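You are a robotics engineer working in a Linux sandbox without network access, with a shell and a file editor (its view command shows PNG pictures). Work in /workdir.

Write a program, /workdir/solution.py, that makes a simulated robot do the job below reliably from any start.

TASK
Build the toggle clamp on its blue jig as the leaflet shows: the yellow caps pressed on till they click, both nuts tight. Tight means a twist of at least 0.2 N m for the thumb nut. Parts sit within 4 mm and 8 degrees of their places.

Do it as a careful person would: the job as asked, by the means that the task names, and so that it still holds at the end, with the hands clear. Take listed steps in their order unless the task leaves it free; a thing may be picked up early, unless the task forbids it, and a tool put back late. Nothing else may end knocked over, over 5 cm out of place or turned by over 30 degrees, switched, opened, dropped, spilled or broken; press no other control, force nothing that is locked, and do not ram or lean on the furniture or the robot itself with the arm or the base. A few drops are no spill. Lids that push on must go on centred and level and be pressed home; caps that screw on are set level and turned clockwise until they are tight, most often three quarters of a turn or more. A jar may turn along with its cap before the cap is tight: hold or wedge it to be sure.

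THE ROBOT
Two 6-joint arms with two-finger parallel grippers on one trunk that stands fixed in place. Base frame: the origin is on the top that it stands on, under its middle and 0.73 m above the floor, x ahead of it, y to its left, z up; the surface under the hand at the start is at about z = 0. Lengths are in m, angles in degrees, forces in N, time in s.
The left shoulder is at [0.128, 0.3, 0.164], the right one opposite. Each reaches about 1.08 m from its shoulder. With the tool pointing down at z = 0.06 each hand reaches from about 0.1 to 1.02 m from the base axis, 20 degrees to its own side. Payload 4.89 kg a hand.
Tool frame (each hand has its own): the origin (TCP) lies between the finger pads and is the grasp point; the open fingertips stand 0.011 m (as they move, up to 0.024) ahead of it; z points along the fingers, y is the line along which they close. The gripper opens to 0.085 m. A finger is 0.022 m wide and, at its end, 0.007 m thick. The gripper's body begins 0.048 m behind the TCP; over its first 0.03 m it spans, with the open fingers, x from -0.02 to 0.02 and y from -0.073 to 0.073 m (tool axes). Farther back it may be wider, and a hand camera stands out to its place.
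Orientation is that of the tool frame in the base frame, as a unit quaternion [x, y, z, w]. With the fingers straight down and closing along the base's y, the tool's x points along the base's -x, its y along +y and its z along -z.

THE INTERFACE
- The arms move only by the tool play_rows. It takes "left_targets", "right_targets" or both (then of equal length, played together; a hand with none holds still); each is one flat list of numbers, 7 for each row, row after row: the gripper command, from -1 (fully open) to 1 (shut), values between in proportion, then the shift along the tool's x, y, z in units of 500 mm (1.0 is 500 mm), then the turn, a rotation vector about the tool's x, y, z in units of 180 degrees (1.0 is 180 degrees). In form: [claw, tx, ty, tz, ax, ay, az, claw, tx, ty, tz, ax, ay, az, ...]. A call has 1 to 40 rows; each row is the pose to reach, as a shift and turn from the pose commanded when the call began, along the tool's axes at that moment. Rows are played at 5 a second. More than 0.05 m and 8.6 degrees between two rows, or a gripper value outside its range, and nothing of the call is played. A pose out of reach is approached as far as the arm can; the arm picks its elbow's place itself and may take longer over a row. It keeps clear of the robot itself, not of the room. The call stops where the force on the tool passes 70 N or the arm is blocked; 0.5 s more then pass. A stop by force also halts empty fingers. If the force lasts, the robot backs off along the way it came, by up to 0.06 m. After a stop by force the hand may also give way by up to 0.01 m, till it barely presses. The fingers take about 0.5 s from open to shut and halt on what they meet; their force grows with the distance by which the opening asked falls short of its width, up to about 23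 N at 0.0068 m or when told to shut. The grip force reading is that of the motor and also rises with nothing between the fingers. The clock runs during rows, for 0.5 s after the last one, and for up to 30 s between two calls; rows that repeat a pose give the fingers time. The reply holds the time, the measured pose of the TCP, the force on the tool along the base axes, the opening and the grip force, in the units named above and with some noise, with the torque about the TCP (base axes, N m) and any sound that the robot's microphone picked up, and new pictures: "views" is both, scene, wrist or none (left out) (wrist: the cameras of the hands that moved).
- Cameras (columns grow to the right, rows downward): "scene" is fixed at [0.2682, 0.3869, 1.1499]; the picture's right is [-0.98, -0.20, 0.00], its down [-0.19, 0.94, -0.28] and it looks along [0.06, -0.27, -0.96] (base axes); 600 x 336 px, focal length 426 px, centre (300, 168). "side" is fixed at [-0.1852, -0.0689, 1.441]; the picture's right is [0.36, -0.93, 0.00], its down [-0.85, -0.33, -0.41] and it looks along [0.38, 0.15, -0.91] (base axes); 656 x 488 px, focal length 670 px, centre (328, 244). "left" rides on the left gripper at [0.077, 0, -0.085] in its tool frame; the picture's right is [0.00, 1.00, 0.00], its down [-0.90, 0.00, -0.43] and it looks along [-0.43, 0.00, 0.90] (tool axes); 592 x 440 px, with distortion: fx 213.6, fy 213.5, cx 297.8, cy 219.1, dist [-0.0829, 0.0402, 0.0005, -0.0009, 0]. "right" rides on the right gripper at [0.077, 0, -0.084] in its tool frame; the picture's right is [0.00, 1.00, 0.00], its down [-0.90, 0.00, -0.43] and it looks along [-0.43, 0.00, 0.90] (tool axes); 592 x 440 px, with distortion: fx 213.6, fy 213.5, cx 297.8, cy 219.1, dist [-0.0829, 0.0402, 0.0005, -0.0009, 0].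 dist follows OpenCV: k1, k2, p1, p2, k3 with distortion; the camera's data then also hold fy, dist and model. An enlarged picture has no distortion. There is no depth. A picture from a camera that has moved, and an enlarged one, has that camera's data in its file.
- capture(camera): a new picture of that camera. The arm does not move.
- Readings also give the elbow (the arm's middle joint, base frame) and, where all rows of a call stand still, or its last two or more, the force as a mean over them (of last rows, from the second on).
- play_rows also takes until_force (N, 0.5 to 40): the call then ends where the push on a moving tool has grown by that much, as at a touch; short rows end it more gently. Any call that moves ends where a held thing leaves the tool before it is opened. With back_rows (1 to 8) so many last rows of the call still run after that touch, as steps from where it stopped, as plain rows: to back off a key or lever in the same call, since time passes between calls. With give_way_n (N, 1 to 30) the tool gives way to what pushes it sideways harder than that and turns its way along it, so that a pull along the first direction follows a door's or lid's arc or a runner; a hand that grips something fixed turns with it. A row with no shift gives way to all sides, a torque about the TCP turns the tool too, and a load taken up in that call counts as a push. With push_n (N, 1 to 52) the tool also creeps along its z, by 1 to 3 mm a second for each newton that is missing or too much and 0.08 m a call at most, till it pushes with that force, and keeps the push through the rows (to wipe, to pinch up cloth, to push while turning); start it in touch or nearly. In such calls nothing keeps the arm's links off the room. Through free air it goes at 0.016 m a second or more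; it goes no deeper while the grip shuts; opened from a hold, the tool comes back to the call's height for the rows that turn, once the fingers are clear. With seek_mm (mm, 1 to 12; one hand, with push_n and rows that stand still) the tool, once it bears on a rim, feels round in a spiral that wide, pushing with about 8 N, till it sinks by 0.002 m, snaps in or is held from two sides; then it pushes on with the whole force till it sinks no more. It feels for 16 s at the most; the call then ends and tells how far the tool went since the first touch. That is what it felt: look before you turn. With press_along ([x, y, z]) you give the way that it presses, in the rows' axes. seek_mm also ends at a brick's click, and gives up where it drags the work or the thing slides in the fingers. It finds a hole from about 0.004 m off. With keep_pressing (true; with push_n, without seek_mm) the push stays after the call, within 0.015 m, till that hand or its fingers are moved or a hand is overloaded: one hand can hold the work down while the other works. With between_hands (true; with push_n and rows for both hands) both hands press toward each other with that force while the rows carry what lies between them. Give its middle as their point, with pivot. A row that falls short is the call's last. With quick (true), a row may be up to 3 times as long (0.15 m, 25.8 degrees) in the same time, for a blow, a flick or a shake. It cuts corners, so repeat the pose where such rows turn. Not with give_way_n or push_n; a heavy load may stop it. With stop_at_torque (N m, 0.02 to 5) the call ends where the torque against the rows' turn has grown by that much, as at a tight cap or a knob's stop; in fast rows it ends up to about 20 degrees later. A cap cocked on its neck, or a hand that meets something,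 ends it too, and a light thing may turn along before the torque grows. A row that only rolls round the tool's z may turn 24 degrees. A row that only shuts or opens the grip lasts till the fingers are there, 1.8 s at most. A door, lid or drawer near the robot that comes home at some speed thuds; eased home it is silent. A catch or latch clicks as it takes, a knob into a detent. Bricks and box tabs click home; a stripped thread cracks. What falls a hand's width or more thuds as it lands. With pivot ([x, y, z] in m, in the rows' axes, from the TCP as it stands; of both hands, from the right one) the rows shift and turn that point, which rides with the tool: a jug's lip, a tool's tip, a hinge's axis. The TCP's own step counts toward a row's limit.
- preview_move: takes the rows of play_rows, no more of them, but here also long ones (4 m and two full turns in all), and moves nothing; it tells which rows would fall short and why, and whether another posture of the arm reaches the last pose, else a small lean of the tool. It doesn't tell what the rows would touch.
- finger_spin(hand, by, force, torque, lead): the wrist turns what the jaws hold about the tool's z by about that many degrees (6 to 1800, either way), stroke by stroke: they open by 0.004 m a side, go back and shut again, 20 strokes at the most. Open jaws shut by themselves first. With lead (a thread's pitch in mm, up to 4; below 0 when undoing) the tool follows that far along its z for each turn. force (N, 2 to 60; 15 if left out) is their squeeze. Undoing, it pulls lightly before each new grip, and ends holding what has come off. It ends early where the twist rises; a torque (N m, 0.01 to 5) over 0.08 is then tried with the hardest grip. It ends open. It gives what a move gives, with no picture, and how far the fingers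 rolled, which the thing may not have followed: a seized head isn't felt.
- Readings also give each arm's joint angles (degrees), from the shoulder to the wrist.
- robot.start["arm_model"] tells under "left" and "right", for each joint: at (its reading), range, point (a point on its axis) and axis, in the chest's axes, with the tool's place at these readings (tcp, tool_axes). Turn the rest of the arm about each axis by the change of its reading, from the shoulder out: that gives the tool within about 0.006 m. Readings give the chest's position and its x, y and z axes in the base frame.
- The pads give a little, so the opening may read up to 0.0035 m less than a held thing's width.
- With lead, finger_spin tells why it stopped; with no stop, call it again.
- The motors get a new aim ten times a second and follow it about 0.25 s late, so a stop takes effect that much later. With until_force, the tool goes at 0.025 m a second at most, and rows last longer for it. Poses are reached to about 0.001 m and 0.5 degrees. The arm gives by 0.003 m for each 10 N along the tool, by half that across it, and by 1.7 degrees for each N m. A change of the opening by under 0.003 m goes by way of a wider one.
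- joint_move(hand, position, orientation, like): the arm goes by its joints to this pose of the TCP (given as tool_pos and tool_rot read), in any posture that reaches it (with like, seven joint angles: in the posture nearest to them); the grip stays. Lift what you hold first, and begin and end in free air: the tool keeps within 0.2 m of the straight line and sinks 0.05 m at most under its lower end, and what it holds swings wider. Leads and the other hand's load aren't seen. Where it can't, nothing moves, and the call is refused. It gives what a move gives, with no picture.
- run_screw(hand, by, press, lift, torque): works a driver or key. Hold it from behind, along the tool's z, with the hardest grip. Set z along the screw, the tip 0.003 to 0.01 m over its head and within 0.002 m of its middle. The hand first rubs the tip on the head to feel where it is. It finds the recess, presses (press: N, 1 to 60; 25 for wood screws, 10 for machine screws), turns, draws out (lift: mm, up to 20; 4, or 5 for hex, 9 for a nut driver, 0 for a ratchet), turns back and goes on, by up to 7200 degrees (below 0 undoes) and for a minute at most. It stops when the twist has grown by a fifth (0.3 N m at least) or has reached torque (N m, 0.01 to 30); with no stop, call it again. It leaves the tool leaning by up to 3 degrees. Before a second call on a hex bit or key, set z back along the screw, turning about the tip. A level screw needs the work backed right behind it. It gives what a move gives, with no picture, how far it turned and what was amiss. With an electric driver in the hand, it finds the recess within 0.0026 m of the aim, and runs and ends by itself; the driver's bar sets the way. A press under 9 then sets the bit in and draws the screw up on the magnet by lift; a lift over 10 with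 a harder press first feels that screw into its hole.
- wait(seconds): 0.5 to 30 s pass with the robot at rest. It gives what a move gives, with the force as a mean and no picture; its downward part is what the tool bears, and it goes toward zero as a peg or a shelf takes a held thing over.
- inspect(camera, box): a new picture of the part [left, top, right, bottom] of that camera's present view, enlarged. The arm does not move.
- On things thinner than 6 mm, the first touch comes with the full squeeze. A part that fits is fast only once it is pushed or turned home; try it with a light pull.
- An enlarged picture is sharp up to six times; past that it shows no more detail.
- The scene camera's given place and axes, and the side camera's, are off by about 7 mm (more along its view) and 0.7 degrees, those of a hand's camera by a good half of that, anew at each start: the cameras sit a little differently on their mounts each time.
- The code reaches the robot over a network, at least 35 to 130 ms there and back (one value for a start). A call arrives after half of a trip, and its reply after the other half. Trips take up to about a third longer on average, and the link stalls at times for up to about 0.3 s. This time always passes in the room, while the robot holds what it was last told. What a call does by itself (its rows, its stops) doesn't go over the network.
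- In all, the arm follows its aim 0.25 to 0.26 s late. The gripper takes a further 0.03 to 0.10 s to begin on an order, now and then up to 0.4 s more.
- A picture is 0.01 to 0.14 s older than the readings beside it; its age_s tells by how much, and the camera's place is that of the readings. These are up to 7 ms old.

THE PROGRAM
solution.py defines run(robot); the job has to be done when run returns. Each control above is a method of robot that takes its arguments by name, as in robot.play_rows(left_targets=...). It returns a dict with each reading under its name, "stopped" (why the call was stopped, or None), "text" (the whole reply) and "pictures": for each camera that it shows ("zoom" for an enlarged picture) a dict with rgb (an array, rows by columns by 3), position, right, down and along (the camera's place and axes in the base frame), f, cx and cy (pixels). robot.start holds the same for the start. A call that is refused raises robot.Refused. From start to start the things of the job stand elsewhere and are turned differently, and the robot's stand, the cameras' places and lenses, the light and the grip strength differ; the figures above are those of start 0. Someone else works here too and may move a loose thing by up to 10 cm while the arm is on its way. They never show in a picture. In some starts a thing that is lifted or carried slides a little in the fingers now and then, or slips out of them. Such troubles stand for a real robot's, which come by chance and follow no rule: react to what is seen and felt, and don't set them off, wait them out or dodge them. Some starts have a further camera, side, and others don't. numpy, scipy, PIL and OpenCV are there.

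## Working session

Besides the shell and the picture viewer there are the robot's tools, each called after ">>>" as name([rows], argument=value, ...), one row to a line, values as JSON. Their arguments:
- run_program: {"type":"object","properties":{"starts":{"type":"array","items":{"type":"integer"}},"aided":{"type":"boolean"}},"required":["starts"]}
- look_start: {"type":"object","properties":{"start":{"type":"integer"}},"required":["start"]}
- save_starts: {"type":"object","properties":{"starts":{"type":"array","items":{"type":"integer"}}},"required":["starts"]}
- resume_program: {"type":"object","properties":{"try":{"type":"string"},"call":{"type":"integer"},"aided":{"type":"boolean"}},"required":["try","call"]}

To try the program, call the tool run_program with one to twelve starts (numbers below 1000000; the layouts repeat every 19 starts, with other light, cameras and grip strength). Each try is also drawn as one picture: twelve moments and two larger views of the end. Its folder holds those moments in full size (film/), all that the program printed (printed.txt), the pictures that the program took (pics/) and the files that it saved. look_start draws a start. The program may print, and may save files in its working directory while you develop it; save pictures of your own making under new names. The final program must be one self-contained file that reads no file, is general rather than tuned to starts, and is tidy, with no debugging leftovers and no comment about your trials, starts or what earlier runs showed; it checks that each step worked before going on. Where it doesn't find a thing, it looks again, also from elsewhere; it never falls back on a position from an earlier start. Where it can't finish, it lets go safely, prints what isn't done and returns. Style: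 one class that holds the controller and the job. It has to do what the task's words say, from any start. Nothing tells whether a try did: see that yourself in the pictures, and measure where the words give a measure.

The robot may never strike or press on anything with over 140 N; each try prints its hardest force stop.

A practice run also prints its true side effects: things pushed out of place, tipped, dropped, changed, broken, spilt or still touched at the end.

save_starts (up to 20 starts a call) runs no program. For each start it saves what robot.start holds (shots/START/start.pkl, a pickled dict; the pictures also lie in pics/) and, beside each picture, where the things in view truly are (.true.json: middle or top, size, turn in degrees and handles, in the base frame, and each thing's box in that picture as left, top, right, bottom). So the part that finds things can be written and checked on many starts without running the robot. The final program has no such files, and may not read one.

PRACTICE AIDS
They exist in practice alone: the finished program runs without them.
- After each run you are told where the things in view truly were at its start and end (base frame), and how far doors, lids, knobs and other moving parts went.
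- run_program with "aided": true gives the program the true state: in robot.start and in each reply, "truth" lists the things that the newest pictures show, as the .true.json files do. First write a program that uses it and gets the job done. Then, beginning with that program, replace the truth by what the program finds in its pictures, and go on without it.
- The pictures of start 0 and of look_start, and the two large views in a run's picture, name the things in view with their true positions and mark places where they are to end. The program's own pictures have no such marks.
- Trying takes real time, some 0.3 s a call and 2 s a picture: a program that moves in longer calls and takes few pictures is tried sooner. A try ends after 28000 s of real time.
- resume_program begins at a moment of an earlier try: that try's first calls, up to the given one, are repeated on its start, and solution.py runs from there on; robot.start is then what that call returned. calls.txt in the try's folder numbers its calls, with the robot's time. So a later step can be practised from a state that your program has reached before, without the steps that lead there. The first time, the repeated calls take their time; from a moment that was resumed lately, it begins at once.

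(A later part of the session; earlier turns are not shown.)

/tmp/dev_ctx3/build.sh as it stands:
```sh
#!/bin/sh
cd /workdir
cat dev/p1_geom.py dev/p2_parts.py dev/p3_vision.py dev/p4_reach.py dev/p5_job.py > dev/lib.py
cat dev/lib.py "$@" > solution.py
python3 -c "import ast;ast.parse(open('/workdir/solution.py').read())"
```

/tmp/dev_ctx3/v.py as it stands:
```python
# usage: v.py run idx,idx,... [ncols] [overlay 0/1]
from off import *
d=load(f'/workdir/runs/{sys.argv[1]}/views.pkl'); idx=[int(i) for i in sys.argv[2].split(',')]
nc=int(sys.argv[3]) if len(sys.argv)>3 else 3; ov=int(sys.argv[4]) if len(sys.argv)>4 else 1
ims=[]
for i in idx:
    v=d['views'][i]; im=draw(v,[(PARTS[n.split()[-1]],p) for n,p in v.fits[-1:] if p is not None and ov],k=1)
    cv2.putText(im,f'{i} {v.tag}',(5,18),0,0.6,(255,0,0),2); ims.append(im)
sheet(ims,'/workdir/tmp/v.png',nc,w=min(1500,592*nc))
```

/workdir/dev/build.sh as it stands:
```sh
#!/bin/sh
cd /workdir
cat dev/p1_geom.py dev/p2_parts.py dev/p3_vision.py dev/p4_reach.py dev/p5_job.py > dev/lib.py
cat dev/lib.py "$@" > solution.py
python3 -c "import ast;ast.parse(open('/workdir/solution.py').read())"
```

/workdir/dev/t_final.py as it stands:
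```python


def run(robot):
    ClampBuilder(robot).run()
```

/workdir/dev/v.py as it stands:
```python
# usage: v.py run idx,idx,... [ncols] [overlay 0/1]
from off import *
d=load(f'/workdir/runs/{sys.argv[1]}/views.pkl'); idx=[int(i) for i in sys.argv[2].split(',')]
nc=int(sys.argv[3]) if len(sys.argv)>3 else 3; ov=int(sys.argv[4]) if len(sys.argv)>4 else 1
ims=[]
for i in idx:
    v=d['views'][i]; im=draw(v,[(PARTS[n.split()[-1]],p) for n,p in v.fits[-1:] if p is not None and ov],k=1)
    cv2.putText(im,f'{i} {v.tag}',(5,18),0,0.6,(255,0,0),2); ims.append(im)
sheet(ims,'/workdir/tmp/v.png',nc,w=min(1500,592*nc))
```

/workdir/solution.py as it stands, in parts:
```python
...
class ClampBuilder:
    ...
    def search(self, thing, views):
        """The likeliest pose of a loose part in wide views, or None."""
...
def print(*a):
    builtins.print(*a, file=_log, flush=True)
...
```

```bash
cd /workdir; dev/odd 024 62 63 65 68 69 70 | cut -c1-190; for s in 62 63 65 68 69 70; do echo $s $(grep -c "SOUND" runs/024_start$s/log.txt) $(grep -c "wring True" runs/024_start$s/log.txt) $(tail -2 runs/024_start$s/log.txt); done
```

```text
=== 62  snaps 2 wrings 2
 [115] row 3 (right hand): it sank and bears again, or is held from two sides
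end 270 707.8 1369 cpu 73
=== 63  snaps 3 wrings 2
 [69] SHORT (row 16: the arm would meet the robot's body; short by 0.003 m and 0 degrees
 [69] travel failed left [176.11 306.86 181.38] 168 [179.4 307.4 181.4] play(row 16: the arm would meet the robot's body; short by 0.003 m a
 [80] fit v16 examine foot 1 [179.4 306.2 27.1] y113.7 t8.8 0.46 [0.26 0.76] [-0.06 -0.14 0.99]
 [80] fit v16 examine foot 25 [179.4 306.2 27.1] y113.7 t8.8 0.46 [0.25 0.76] [-0.06 -0.14 0.99]
 [83] fit v17 pick foot 1 [178.8 306.1 26.9] y113.7 t7.6 0.42 [0.26 0.27 0.8 ] [-0.05 -0.12 0.99]
 [96] row 3 (left hand): it sank and bears again, or is held from two sides
 [112] fit v21 examine arm 1 [387.4 390.6 25.3] y96.6 t0.2 0.59 [0.63 0.56] [-0. -0. 1.]
 [112] fit v21 examine arm 25 [387.4 390.6 25.3] y96.6 t0.2 0.59 [0.63 0.56] [-0. -0. 1.]
 [115] fit v22 pick arm 1 [387.3 390.6 25.2] y96.6 t0.4 0.59 [0.63 0.48 0.67] [-0. -0.01 1. ]
 [164] grasp handle left fits True cost 0.3 yaw -0 lean 0 w 84.8 False
 [211] row 3 (right hand): it sank and bears again, or is held from two sides
 NOT AS HELD [-1.9 0.23 21.02] 1.5728749422930977
 [287] PUT DOWN left nut [313.3 289.9 17. ] y30 t0
 [306] row 3 (right hand): it sank and bears again, or is held from two sides
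end 368 932.1 1697 cpu 153
=== 65  snaps 3 wrings 2
 [64] grasp foot left fits False cost 21.8 yaw -63 lean 30 w 7.9 True
 [67] load v17 True 0.49 [-3.75 -1.58 8.74] [3.04 -23.75 -2.67] w 7.9
 [74] PUT DOWN foot [462.8 -180.1 32.5] y-0.3 t0
 [107] fit v24 pick arm 1 [415.9 397.1 25. ] y6.2 t0.1 0.43 [0.64 0.65 0.01] [0. 0. 1.]
 [149] row 7 (right hand): the held thing left the tool
 [149] LOST link [293. 290. 110.6] [281.1 317.9 24.9] y75.3 t0.3
 [209] row 3 (right hand): it sank and bears again, or is held from two sides
 [316] spin 900 True 188 [311.9 25.7 88. ] w 37.6
 [322] wring False
end 334 971.3 1780 cpu 188
=== 68  snaps 2 wrings 2
 [57] travel failed right [196.22 274.98 175.35] -74 [379.8 -285.6 603. ] prev(row 36: the arm would meet the other arm; short by 0.009 m an
 [70] grasp foot right fits False cost 18.5 yaw -173 lean 8 w 5.8 True
 [79] PUT DOWN foot [283.2 220. 32.5] y0 t0
 [134] grasp link right fits False cost 28.9 yaw 178 lean 16 w 61.6 True
 [143] PUT DOWN link [283.2 190. 25.3] y147.2 t0
 [146] fit v30 examine link 1 [284.8 193.3 18.1] y-41.4 t5.8 0.13 [0.21] [0.04 0.09 0.99]
 [298] grasp right nut right fits False cost 21.9 yaw -1 lean 13 w 25.2 True
 [307] PUT DOWN right nut [282.7 -250. 17. ] y-120.1 t0
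end 343 929.4 1752 cpu 181
=== 69  snaps 2 wrings 2
 [73] fit v16 pick foot 1 [285.6 188.9 33.4] y-51.3 t1 0.56 [0.54 0.57] [-0.01 -0.02 1. ]
 [92] fit v20 examine arm 1 [416.6 209.7 25.3] y-87.1 t0.9 0.54 [0.6 0.5] [-0.01 -0.01 1. ]
 [92] fit v20 examine arm 25 [416.6 209.7 25.3] y-87.1 t0.8 0.54 [0.59 0.5 ] [-0.01 -0.01 1. ]
 [179] fit v36 examine right cap 1 [194.7 -369.1 7.7] y-7.9 t6.2 0.50 [0.51] [0.11 0. 0.99]
 [187] grasp right cap left fits False cost 41.1 yaw -178 lean 15 w 15.7 True
 [196] PUT DOWN right cap [283.3 -299.8 16.2] y-74.3 t0
 [199] fit v39 examine right cap 1 [279. -304.3 19.4] y-70.3 t13.4 0.46 [0.46] [0.14 -0.18 0.97]
 [206] grasp right cap left fits False cost 23.9 yaw -175 lean 10 w 16 True
 [209] load v41 True 0.59 [-3.52 0.14 3.14] [-0.36 -0.84 0.55] w 16
 [215] PUT DOWN right cap [283.3 -299.8 16.2] y-63.9 t0
 [218] fit v42 examine right cap 1 [277.3 -300.7 13. ] y-61.8 t4.6 0.00 [0.] [-0.05 -0.06 1. ]
 [238] fit v46 examine strap 1 [316.8 -407.3 19.6] y120.4 t19.1 0.55 [0.55] [0.01 0.33 0.94]
 [301] grasp right nut left fits False cost 21.5 yaw -179 lean 30 w 24.7 True
 [312] PUT DOWN right nut [283.3 -299.8 17. ] y180 t0
end 351 931.3 1675 cpu 176
=== 70  snaps 2 wrings 2
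 [103] grasp link left fits False cost 21.8 yaw -67 lean 30 w 7.6 True
 [114] PUT DOWN link [283.2 290.2 25.3] y120 t0
 [239] row 3 (left hand): it sank and bears again, or is held from two sides
end 294 772.1 1513 cpu 110
62 2 2 The clamp is built: both caps clicked, both nuts are tight. end 270 707.8 1369 cpu 73
63 2 2 The clamp is built: both caps clicked, both nuts are tight. end 368 932.1 1697 cpu 153
65 2 2 The clamp is built: both caps clicked, both nuts are tight. end 334 971.3 1780 cpu 188
68 2 2 The clamp is built: both caps clicked, both nuts are tight. end 343 929.4 1752 cpu 181
69 2 2 The clamp is built: both caps clicked, both nuts are tight. end 351 931.3 1675 cpu 176
70 2 2 The clamp is built: both caps clicked, both nuts are tight. end 294 772.1 1513 cpu 110
```

```bash
cd /workdir; dev/lg2 024 63 150 215 | cut -c1-170; echo; dev/lg2 024 65 300 340 | cut -c1-170; grep -n -A22 "\[316\]" runs/024_start65/log.txt | cut -c1-170
```

```text
 [273] grasp left nut right fits True cost 1.6 yaw 150 lean 1 w 25.1 True
 NOT AS HELD [-1.9 0.23 21.02] 1.5728749422930977
 [287] PUT DOWN left nut [313.3 289.9 17. ] y30 t0
 [298] grasp left nut right fits True cost 1.6 yaw -90 lean 0 w 25.6 True
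 [306] STOP play_rows stopped in row 3 (right hand): it sank and bears again, or is held from two sides; the commanded pose is now t
 [308] spin 360 False 360 [312.3 99.1 88.7] w 37.2
 [311] spin 900 False 900 [312.5 99.8 94.1] w 37.5
 [314] spin 900 False 900 [311.7 99.9 88.3] w 37.5
 [317] spin 900 True 2 [312.9 99.4 88.1] w 37.5
 None [0.01, 0.02, 0] [-0.2, -0.9, 0.6] 75.5 24.299999999999997
 [321] STOP play_rows stopped in row 3 (right hand): the torque grew by the amount asked; the commanded pose is now the measured one
 stopped in row 3 (right hand): the torque grew by the amount asked; the commanded pose is now the measured one [-0.04, 0, 0.01] [0.8, -0.7,
 None [0.01, 0, 0.01] [-0.4, 0.1, 0.9] 73 37.6
 None [0.01, 0, -0.01] [-0.1, 0.3, 0] 75.7 37.6
 [323] wring True
 [326] screwed left nut True [-0.47 0.06 -0.25]
[326] t=737.9 real=1376 == right nut
 [338] grasp right nut right fits True cost 1.7 yaw 150 lean 1 w 24 True
 [346] spin 360 False 360 [312.6 25.3 92. ] w 37.6
 [349] spin 900 False 900 [313.4 24.9 92.6] w 37.6
 [352] spin 900 False 900 [312.5 24.8 89.5] w 37.6
 [355] spin 900 True 11 [313.1 25.2 88.4] w 37.6
 None [-0.06, 0.03, 0.01] [-0.3, -2, 0.5] 2.9 24.2
 [359] STOP play_rows stopped in row 3 (right hand): the torque grew by the amount asked; the commanded pose is now the measured one
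 stopped in row 3 (right hand): the torque grew by the amount asked; the commanded pose is now the measured one [0.03, -0.04, 0.02] [0.6, 0,
 None [0, -0.02, -0.04] [-0.9, 0.5, -0.1] 1.4 37.5
 None [0.01, -0.03, 0.01] [-0.1, 0.3, -0.6] 2.7 37.5
 [361] wring True
 [364] screwed right nut True [-0.06 -0.07 -0.11]
The clamp is built: both caps clicked, both nuts are tight.
end 368 932.1 1697 cpu 153

[96] t=218.8 real=392 == arm
 [101] fit v22 examine arm 13 [416. 397.1 24.8] y6.2 t0.2 0.64 [0.64] [0. 0. 1.]
 [104] fit v23 examine arm 25 [415.9 397.1 25. ] y6.2 t0.1 0.64 [0.64 0.65] [0. 0. 1.]
 [107] fit v24 pick arm 1 [415.9 397.1 25. ] y6.2 t0.1 0.43 [0.64 0.65 0.01] [0. 0. 1.]
 [113] fit v26 examine arm 13 [347.7 369.6 24.9] y11.4 t0.1 0.66 [0.67] [0. 0. 1.]
 [116] fit v27 examine arm 1 [347.7 369.5 25.1] y11.5 t0.2 0.69 [0.66 0.72] [0. 0. 1.]
 [123] grasp arm left fits True cost 0.3 yaw 150 lean 0 w 18 True
[133] t=327.7 real=577 == link
 [147] grasp link right fits True cost 6.7 yaw -177 lean 0 w 17.8 True
 [149] STOP play_rows stopped in row 7 (right hand): the held thing left the tool; the commanded pose is now the measured one
 [159] grasp link right fits True cost 6.7 yaw 179 lean 0 w 18 True
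[170] t=398.3 real=674 == handle
 [173] fit v37 examine handle 1 [552.9 -84.6 11.8] y-86.4 t11.9 0.78 [0.78] [0.06 -0.2 0.98]
 [176] fit v38 pick handle 1 [553.3 -85.1 12.3] y-86.8 t11.2 0.66 [0.5 0.83] [0.06 -0.18 0.98]
 [180] grasp handle right fits True cost 1.2 yaw -46 lean 11 w 21.9 True
[189] t=427.6 real=721 == left cap
 [201] grasp left cap right fits True cost 4 yaw -0 lean 0 w 16.2 True
 [209] STOP play_rows stopped in row 3 (right hand): it sank and bears again, or is held from two sides; the commanded pose is now t
[214] t=461.5 real=786 == right cap
 [224] grasp right cap right fits True cost 3.3 yaw 120 lean 0 w 16.1 True
[234] t=490.8 real=837 == strap
 [237] fit v49 examine strap 1 [559.2 102.8 13.3] y53.3 t22.4 0.69 [0.69] [-0.09 0.37 0.92]
 [240] fit v50 pick strap 1 [560.9 101.7 14.2] y53.8 t10.6 0.73 [0.65 0.85] [-0.11 0.15 0.98]
 [243] fit v51 pick strap 1 [560.9 102. 13.7] y53.7 t10.2 0.73 [0.54 0.79 0.89] [-0.11 0.14 0.98]
 [247] grasp strap right fits True cost 18 yaw 49 lean 25 w 18.9 True
[257] t=535.2 real=915 == left nut
 [267] grasp left nut right fits True cost 1.7 yaw -0 lean 1 w 25.2 True
 [273] spin 360 False 360 [313.3 101.3 92.4] w 37.8
 [276] spin 900 False 900 [313.5 101.3 91.6] w 37.8
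 [279] spin 900 False 900 [313.1 101.1 88.6] w 37.8
 [282] spin 900 True 11 [313.7 100.5 89.3] w 37.8
 None [0.04, -0.02, 0] [0.9, 1, 1.6] -38.7 24.5
 [286] STOP play_rows stopped in row 3 (right hand): the torque grew by the amount asked; the commanded pose is now the measured one
 stopped in row 3 (right hand): the torque grew by the amount asked; the commanded pose is now the measured one [0.02, 0.01, 0.04] [1.1, 0, 
 None [0, -0.02, 0.02] [0.3, -0.1, -0.1] -39.9 37.900000000000006
 None [-0.01, 0.02, 0.04] [-0.1, -0.7, -0.4] -38.6 37.900000000000006
 [288] wring True
 [291] screwed left nut True [0.51 -0.11 0.78]
[291] t=726.6 real=1388 == right nut
 [301] grasp right nut right fits True cost 1.7 yaw -0 lean 1 w 24.6 True
 [307] spin 360 False 360 [311.9 26. 94.8] w 37.6
 [310] spin 900 False 900 [311.8 25.8 91.9] w 37.6
 [313] spin 900 False 900 [311.6 25.6 88.7] w 37.6
 [316] spin 900 True 188 [311.9 25.7 88. ] w 37.6
 None [0.05, -0.01, 0.08] [0.2, 0.2, 0.2] 19.3 24.9
 None [0.05, -0.07, 0.17] [-3.3, 1.6, -4.2] -20.1 24.9
 None [0, 0, 0] [-0.6, 0, -0.3] -20.8 37.8
 None [-0.01, 0, -0.01] [1.1, 0.6, -0.4] 19.5 37.8
 [322] wring False
 [323] spin 900 True 61 [311.3 25.5 88.3] w 37.6
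 None [-0.11, -0.02, 0.03] [1.4, -2.4, 0.1] 18.2 24.5
 [327] STOP play_rows stopped in row 2 (right hand): the torque grew by the amount asked; the commanded pose is now the measured one
 stopped in row 2 (right hand): the torque grew by the amount asked; the commanded pose is now the measured one [-0.03, 0.03, 0.02] [0.2, -0
 None [0.01, 0, 0.01] [-0.7, 0.2, 0.4] 17.2 38
 None [-0.02, 0.02, -0.03] [0.1, -0.6, -0.5] 18.3 38
 [329] wring True
 [332] screwed right nut True [-0.02 -0.17 -0.37]
The clamp is built: both caps clicked, both nuts are tight.
end 334 971.3 1780 cpu 188
101:   [316] spin 900 True 188.0 [311.9  25.7  88. ] w 37.6
102-       None [0.05, -0.01, 0.08] [0.2, 0.2, 0.2] 19.3 24.9
103-       None [0.05, -0.07, 0.17] [-3.3, 1.6, -4.2] -20.1 24.9
104-       None [0.0, 0.0, 0.0] [-0.6, 0.0, -0.3] -20.8 37.8
105-       None [-0.01, 0.0, -0.01] [1.1, 0.6, -0.4] 19.5 37.8
106-   [322] wring False
107-   [323] spin 900 True 61.0 [311.3  25.5  88.3] w 37.6
108-       None [-0.11, -0.02, 0.03] [1.4, -2.4, 0.1] 18.2 24.5
109-   [327] STOP play_rows stopped in row 2 (right hand): the torque grew by the amount asked; the commanded pose is now the measured one
110-       stopped in row 2 (right hand): the torque grew by the amount asked; the commanded pose is now the measured one [-0.03, 0.03, 0.02] [0.2, -0.2, -0.4] 17.2 24.6
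111-       None [0.01, 0.0, 0.01] [-0.7, 0.2, 0.4] 17.2 38.0
112-       None [-0.02, 0.02, -0.03] [0.1, -0.6, -0.5] 18.3 38.0
113-   [329] wring True
114-   [332] screwed right nut True [-0.02 -0.17 -0.37]
115-The clamp is built: both caps clicked, both nuts are tight.
116-end 334 971.3 1780 cpu 188
```

View /workdir/runs/024_start69/film.png

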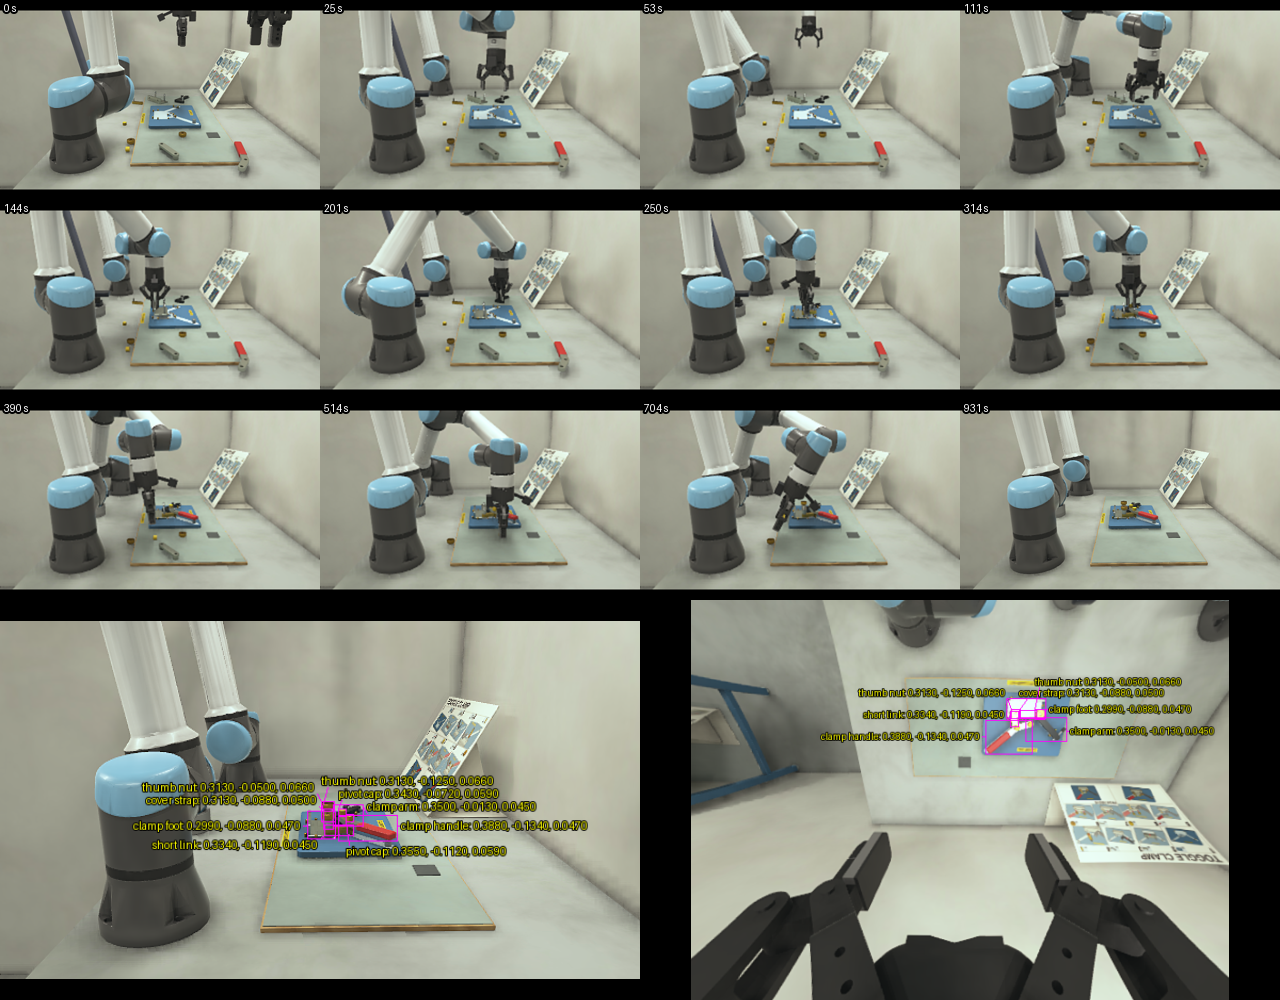

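```bash
cd /workdir; sed -n '/== right cap/,/== strap/p' runs/024_start69/log.txt | cut -c1-170; cd dev; OMP_NUM_THREADS=1 python3 v.py 024_start69 36,37,38,39,40,41,42,43,44 3 1
```

```text
[171] t=320.8 real=555 == right cap
   [179] fit v36 examine right cap 1 [ 194.7 -369.1    7.7] y-7.9 t6.2 0.50 [0.51] [0.11 0.   0.99]
   [179] fit v36 examine right cap 13 [ 195.2 -369.3    8.3] y-89.2 t90.5 0.77 [0.77] [ 0.56  0.83 -0.01]
   [183] fit v37 pick right cap 1 [ 195.3 -369.5    7.3] y-88.7 t90.3 0.71 [0.78 0.67] [ 0.48  0.88 -0.01]
   [187] grasp right cap left fits False cost 41.1 yaw -178 lean 15 w 15.7 True
   [190] load v38 True 0.70 [-0.74  0.13 -0.36] [ 0.04  0.05 -0.3 ] w 15.7
   [196] PUT DOWN right cap [ 283.3 -299.8   16.2] y-74.3 t0.0
   [199] fit v39 examine right cap 1 [ 279.  -304.3   19.4] y-70.3 t13.4 0.46 [0.46] [ 0.14 -0.18  0.97]
   [199] fit v39 examine right cap 13 [ 278.  -305.9   17.7] y-82.7 t82.1 0.70 [0.71] [0.49 0.86 0.14]
   [202] fit v40 pick right cap 1 [ 278.2 -306.    17.5] y-82.0 t85.3 0.67 [0.61 0.78] [0.53 0.85 0.08]
   [206] grasp right cap left fits False cost 23.9 yaw -175 lean 10 w 16.0 True
   [209] load v41 True 0.59 [-3.52  0.14  3.14] [-0.36 -0.84  0.55] w 16.0
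   [215] PUT DOWN right cap [ 283.3 -299.8   16.2] y-63.9 t0.0
   [218] fit v42 examine right cap 1 [ 277.3 -300.7   13. ] y-61.8 t4.6 0.00 [0.] [-0.05 -0.06  1.  ]
   [218] fit v42 examine right cap 13 [ 293.9 -299.6   14.6] y-176.6 t3.0 0.85 [0.88] [0.01 0.05 1.  ]
   [221] fit v43 pick right cap 1 [ 294.  -298.9   15.8] y175.9 t0.3 0.86 [0.85 0.88] [0. 0. 1.]
   [225] grasp right cap left fits True cost 3.4 yaw -120 lean 0 w 16.2 True
   [228] load v44 True 0.83 [-0.49  0.08  0.34] [ 0.59  0.3  -0.21] w 16.2
   [230] insert right cap True calls 1 [-0.01 -0.37  0.65] [-0.8, -0.5, 4.3]
   [231] SOUND heard: snap
   [235] verified v45+0 right cap True apart 0.6 [0.9] [-0.05  0.35 -0.  ]
[235] t=449.6 real=749 == strap
```

View /workdir/tmp/v.png

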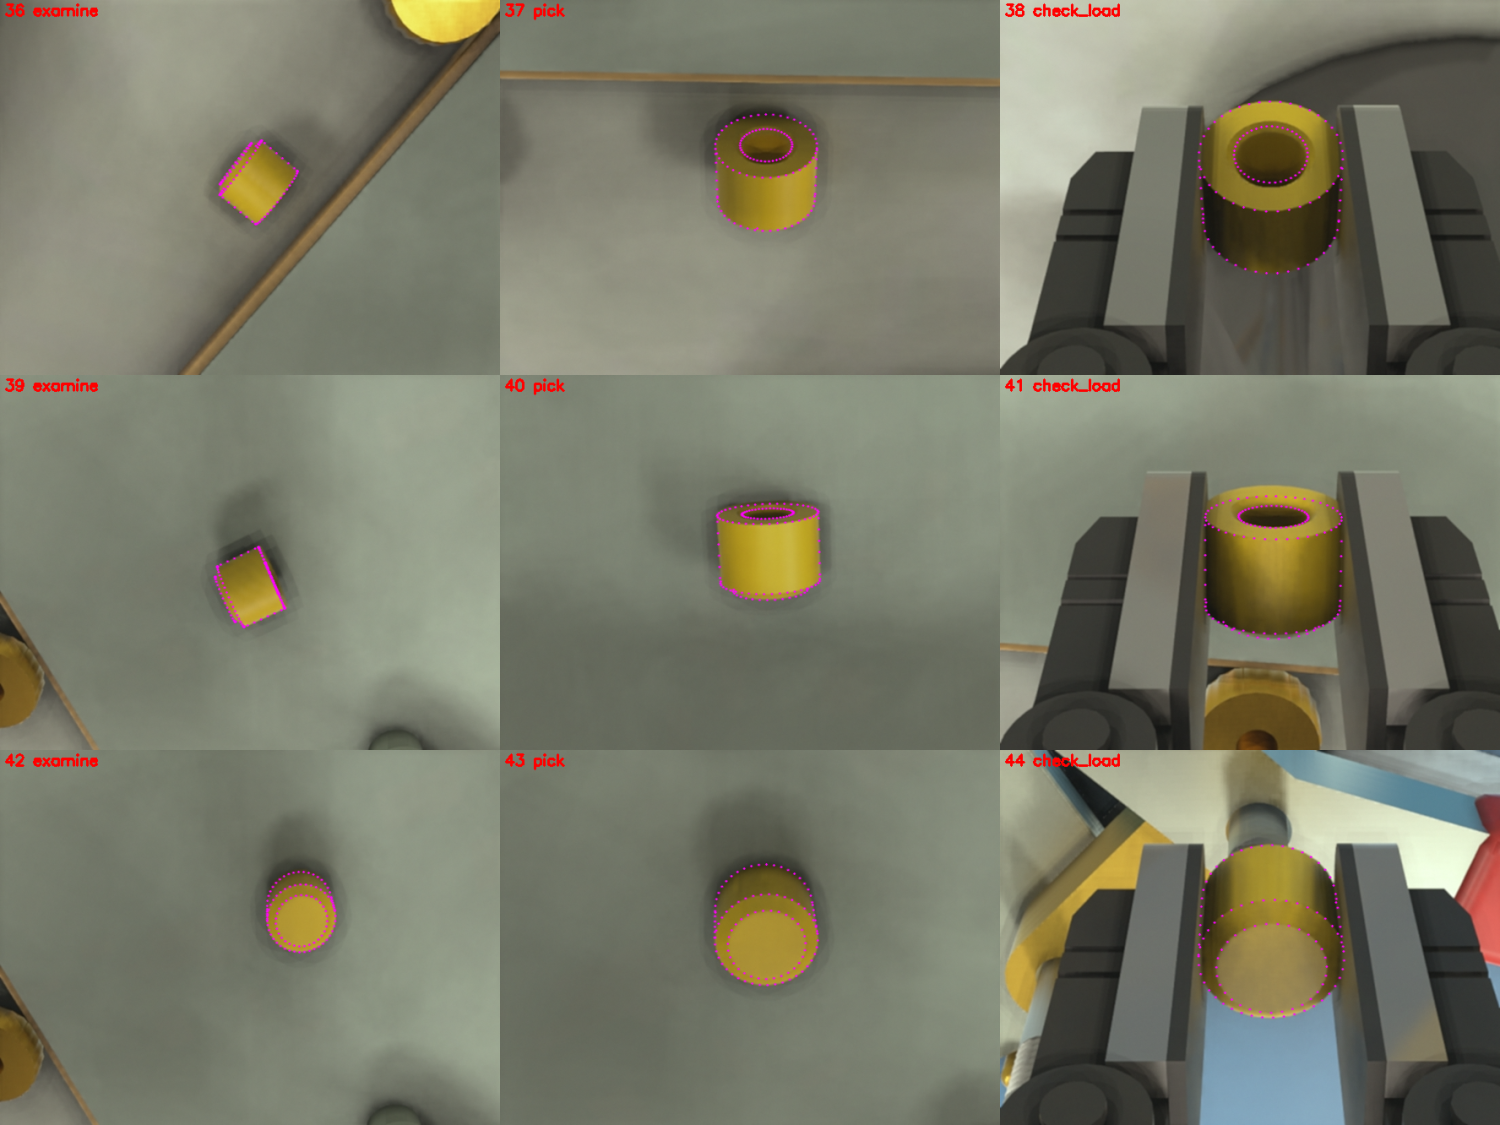

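```bash
cd /workdir; dev/build.sh dev/t_final.py; awk '{ if (length($0) > 120) n++ } END {print n, NR}' solution.py; awk '{ if (length($0) > 120) print FNR": "$0 }' solution.py; python3 - <<'E'
import ast,re,collections
src=open('/workdir/solution.py').read(); t=ast.parse(src)
names=collections.Counter(re.findall(r'[A-Za-z_]\w*',src))
for n in ast.walk(t):
    if isinstance(n,(ast.FunctionDef,ast.ClassDef)) and names[n.name]<2: print('unused def',n.name)
    if isinstance(n,ast.FunctionDef):
        used={x.id for x in ast.walk(n) if isinstance(x,ast.Name) and isinstance(x.ctx,ast.Load)}
        st={x.id for x in ast.walk(n) if isinstance(x,ast.Name) and isinstance(x.ctx,ast.Store)}|{a.arg for a in n.args.args}
        for s in st-used-{'_','self'}: print('unused local',n.name,s)
for n in t.body:
    if isinstance(n,ast.Assign):
        for x in ast.walk(n.targets[0]):
            if isinstance(x,ast.Name) and names[x.id]<2: print('unused const',x.id)
kw=collections.Counter()
for n in ast.walk(t):
    if isinstance(n,ast.Call) and getattr(n.func,'id','')=='Record':
        for k in n.keywords:
            if not re.search(r'\.'+k.arg+r'\b',src): print('unused field',k.arg)
E
```

```text
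62 1635
223:     outward = np.sign(cv2.contourArea(solid.outline.astype(np.float32), oriented=True)) * np.cross(np.c_[ways, 0 * ways[:, 0]], Z)
277:     plate = prism(rectangle(-104.4, 164.3, -59.5, 134.3, 9.8), BOARD_TOP - JIG_TOP, 0, rims=(0, 0.4), sides=0, spacing=8)
310:               *pin(ARM_PIN, 3.9, 12, 30.7, 1.35), prism(circle((0, 0), 2.9), -15.8, 23.6, rims=(0.3, 0), sides=0.3, frame=bolt),
333:     return shape("handle", [painted("steel", plate), painted("red", sleeve)], falls=[180 * X, (67, 60, 0), (-72, -52, 0)],
334:                  grips=[grip((*(LINK_PIN + along * way), 7), heading(-way), 21.7, 4.8, fits=along < 50) for along in (34, 44, 80)]
372:     pieces = [(rectangle(inner, inner + 7, tip - 38, tip), 11), (rectangle(inner + 6, inner + 13.5, tip - 38, tip - 6), 8),
430:             (starts, depths), (ends, _) = (project(view, apply(pose, edges[:, :3] + reach * edges[:, 3:6])) for reach in (-2, 2))
431:             for start, end, depth in zip(starts.round().astype(int).tolist(), ends.round().astype(int).tolist(), depths):
473:     offsets = across[2:-2] + step * np.clip(0.5 * (before - after) / np.minimum(before - 2 * peak + after, -1e-6), -1, 1)
538:         shade, warmth, chill = top / np.percentile(top[::8, ::8], 70), (np.minimum(red, green) - blue) / top, (blue - red) / top
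548:     """Points just inside the part that should show this colour. Steel counts only on top, where it mirrors no colours."""
571:         texture = np.linalg.norm([sample(image, pixels + step) - sample(image, pixels - step) for step in steps], axis=(0, 3))
572:         support *= min(1.0, sample(colour_map(view, colour), pixels).mean() / 165) * ramp(np.median(texture) - part.grain, 42, 0)
592:         maps = {colour: sample(colour_map(view, colour), pixels) for colour in ("yellow", "red", "blue", "black", "steel")}
637:         cues = (np.round(np.arctan2(ways[:, 1], ways[:, 0]) * 8 / np.pi) % 8).tolist() + [colour for colour, _ in probes]
639:         for (column, row, z), cue in zip((np.round(points / (cell, cell, 4)).astype(int) + (margin, margin, 0)).tolist(), cues):
720:     return starts + (ends - starts) * np.array([[index / max(1, count - 1)] for count in counts for index in range(count)])
733:                     (fixtures[3], fixtures[4], 22, 2), (fixtures[5], fixtures[5], 26, 1), (tool[:3, 3], tool[:3, 3], 24, 1))
745:     return [shift(*(way * part)) @ turn(spin * part, apply(start, pivot)) @ start for part in np.arange(1, count + 1) / count]
760:     return [placed_at(turn(yaw * part * Z) @ start @ turn(rest * part), arm.base + apply(turn(swing * part * Z), a + (b - a) * part))
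799:     """The ways to hold a part, the best first. Each has the part's pose in the tool frame and tells if it suits fitting."""
835: POLE = spheres(((0, 0, 10), (0, 0, 50), 50, 2), ((-20, 0, 100), (48, 0, 100), 32, 3), ((-8, 0, 90), (-170, 0, 740), 28, 22),
842: # The leaflet's steps: the part, its height over the jig, how far above that it first meets its pins, and what locates it.
867:         self.things = [Record(name=name, part=shapes[make], level=level, rise=rise, anchors=anchors, pose=None, fitted=False,
903:         """Whether the robot itself finds that it can follow the poses. Rows can't express a full turn, so it asks up to there."""
904:         turned = np.cumsum([length(rotation_vector(inverse(a) @ b)) for a, b in zip([self.aim[self.hand], *poses], poses)])
937:         return np.c_[[self.arm[hand].base], [200]] if joints is None else np.vstack(arm_spheres(self.arm[hand], tool, joints))
940:         """The room that the arm has to spare from itself, the other arm and the furniture; below zero where it can't go."""
975:             up = max([shift(z=rise) @ pose, pose @ shift(z=rise / min(pose[2, 2], -0.5))], key=lambda up: min(room(up), 12))
988:         """Moves through free air to the goal, if the onward poses are in reach from there. Returns whether it got there."""
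990:             poses = next((poses for poses in itertools.islice(self.routes(goal), 3) if self.reachable([*poses, *onward])), None)
1021:         return np.max([top * (np.abs(local - middle) < np.add(half, grow)).all(1) for middle, half, top in FLATS], axis=0)
1025:         return [(thing.part, thing.pose) for thing in self.named.values() if thing.pose is not None and thing is not but]
1033:         grid = np.vstack([np.mgrid[-40:41:2.5, -40:41:2.5].reshape(2, -1).T, np.mgrid[-150:151:9, -150:151:9].reshape(2, -1).T])
1041:         """Whether the part would take up the room of another one, whose pose is only roughly known while it is loose."""
1042:         points, middle = apply(pose, thing.part.points[::1 + len(thing.part.points) // 200]), apply(pose, thing.part.centre)
1071:         return Record(rgb=picture["rgb"], f=picture["f"], centre=np.array([picture["cx"], picture["cy"]]) - 0.5, cache={}, known=[],
1085:         for hand, point in (("right", (330, 0, 0)), ("left", (330, 200, 0)), ("right", (330, -250, 0)), ("right", (450, 0, 0))):
1114:         """Keeps the edges of the labels, the jig and the fitted parts from being taken for a loose part's in these views."""
1124:             return (((x < LEAFLET_END - 30) & (y > LEAFLET_FOOT)).mean() < 0.15 and in_sight(view, points, ()).mean() > 0.6
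1182:             scope = scope_round(apply(self.jig.pose, (30, 37, 6)), 175, 2.5) if stage == 2 else scope_round(5 * Z, np.inf, 2.5)
1200:                     refuted = sum(seen is part and length(apply(pose, part.centre) - at) < 25 for seen, at in self.mirages)
1213:         for thing in sorted(loose, key=lambda thing: ("handle", "foot", "arm", "link", "nut", "cap", "strap").index(thing.part.name)):
1233:         poses = self.sightings(part, view, part.leans + part.falls + all_tilts(part), scope_round((x, y, level), part.radius + 45, 1.5))
1238:         """Looks closely at where a loose part was last seen, twice if in doubt. Returns the views, if the part is there."""
1241:         nearest = min(SIDES, key=lambda hand: abs(length((middle - self.arm[hand].base)[:2]) - 450) - 150 * (hand == self.hand))
1268:                 view = self.look_from(apply(thing.pose, thing.part.centre), 190, 330, heading(-self.aim[self.hand][:3, 0]))
1290:         floor, things = (hand_gap(apply(inverse(tool), points), width, width + 7) for points in (around.ground, around.things))
1373:             if steady and length(step[:3, 3]) < 15 and length(rotation_vector(step)) < 20 and self.reachable([above, plan.pick]):
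1419:         self.travel(placed_at(self.aim[self.hand], (*self.aim[self.hand][:2, 3], self.safe_height(self.aim[self.hand]))))
1428:                 thing.pose = shift(*spot) @ turn(heading((tool @ load.held)[:3, 0]) * Z) @ shift(*-thing.part.centre * (1, 1, 0))
1489:         """Whether the hand has room at the goal, however the part has shifted in it. A nut must lie on the tool's axis."""
1495:                 and hand_gap(apply(inverse(goal), np.vstack([around.ground, around.things])), load.width, load.width + 4) > -1)
1498:         """Lowers the held part over its pins, feeling for them if it meets a rim. Returns whether it got all the way."""
1500:         heights = np.r_[np.arange(thing.rise + 3, thing.rise - 6, -1), np.arange(thing.rise - 6, 3, -2.5), np.arange(3, -2.1, -1)]
1503:                 self.play([self.aim[self.hand]] * 3, push_n=10, seek_mm=3, press_along=(-self.aim[self.hand][2, :3]).tolist())
1522:         reply = self.call("finger_spin", hand=self.hand, by=degrees, lead=np.copysign(THREAD_PITCH, degrees), torque=NUT_TORQUE)
1530:         """Turns the nut on slowly with the hardest grip, and lets go. Returns whether it bore the twist of a tight nut."""
1583:             seated = length(apply(thing.pose, part.centre) - middle) < 2.5 and apart(part, thing.pose, seat) < 2.5 + part.radius / 30
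1589:                 view = self.look_from(middle, part.radius + 15, 150 + part.radius, heading(-self.aim[self.hand][:3, 0]) + aside, -12)
1630:         missing = [thing.name for thing in self.things if not thing.fitted] + [f"tightening the {name}" for name in self.slack]
1631:         print("Not done: " + ", ".join(missing) + "." if missing else "The clamp is built: both caps clicked, both nuts are tight.")
unused def __init__
```

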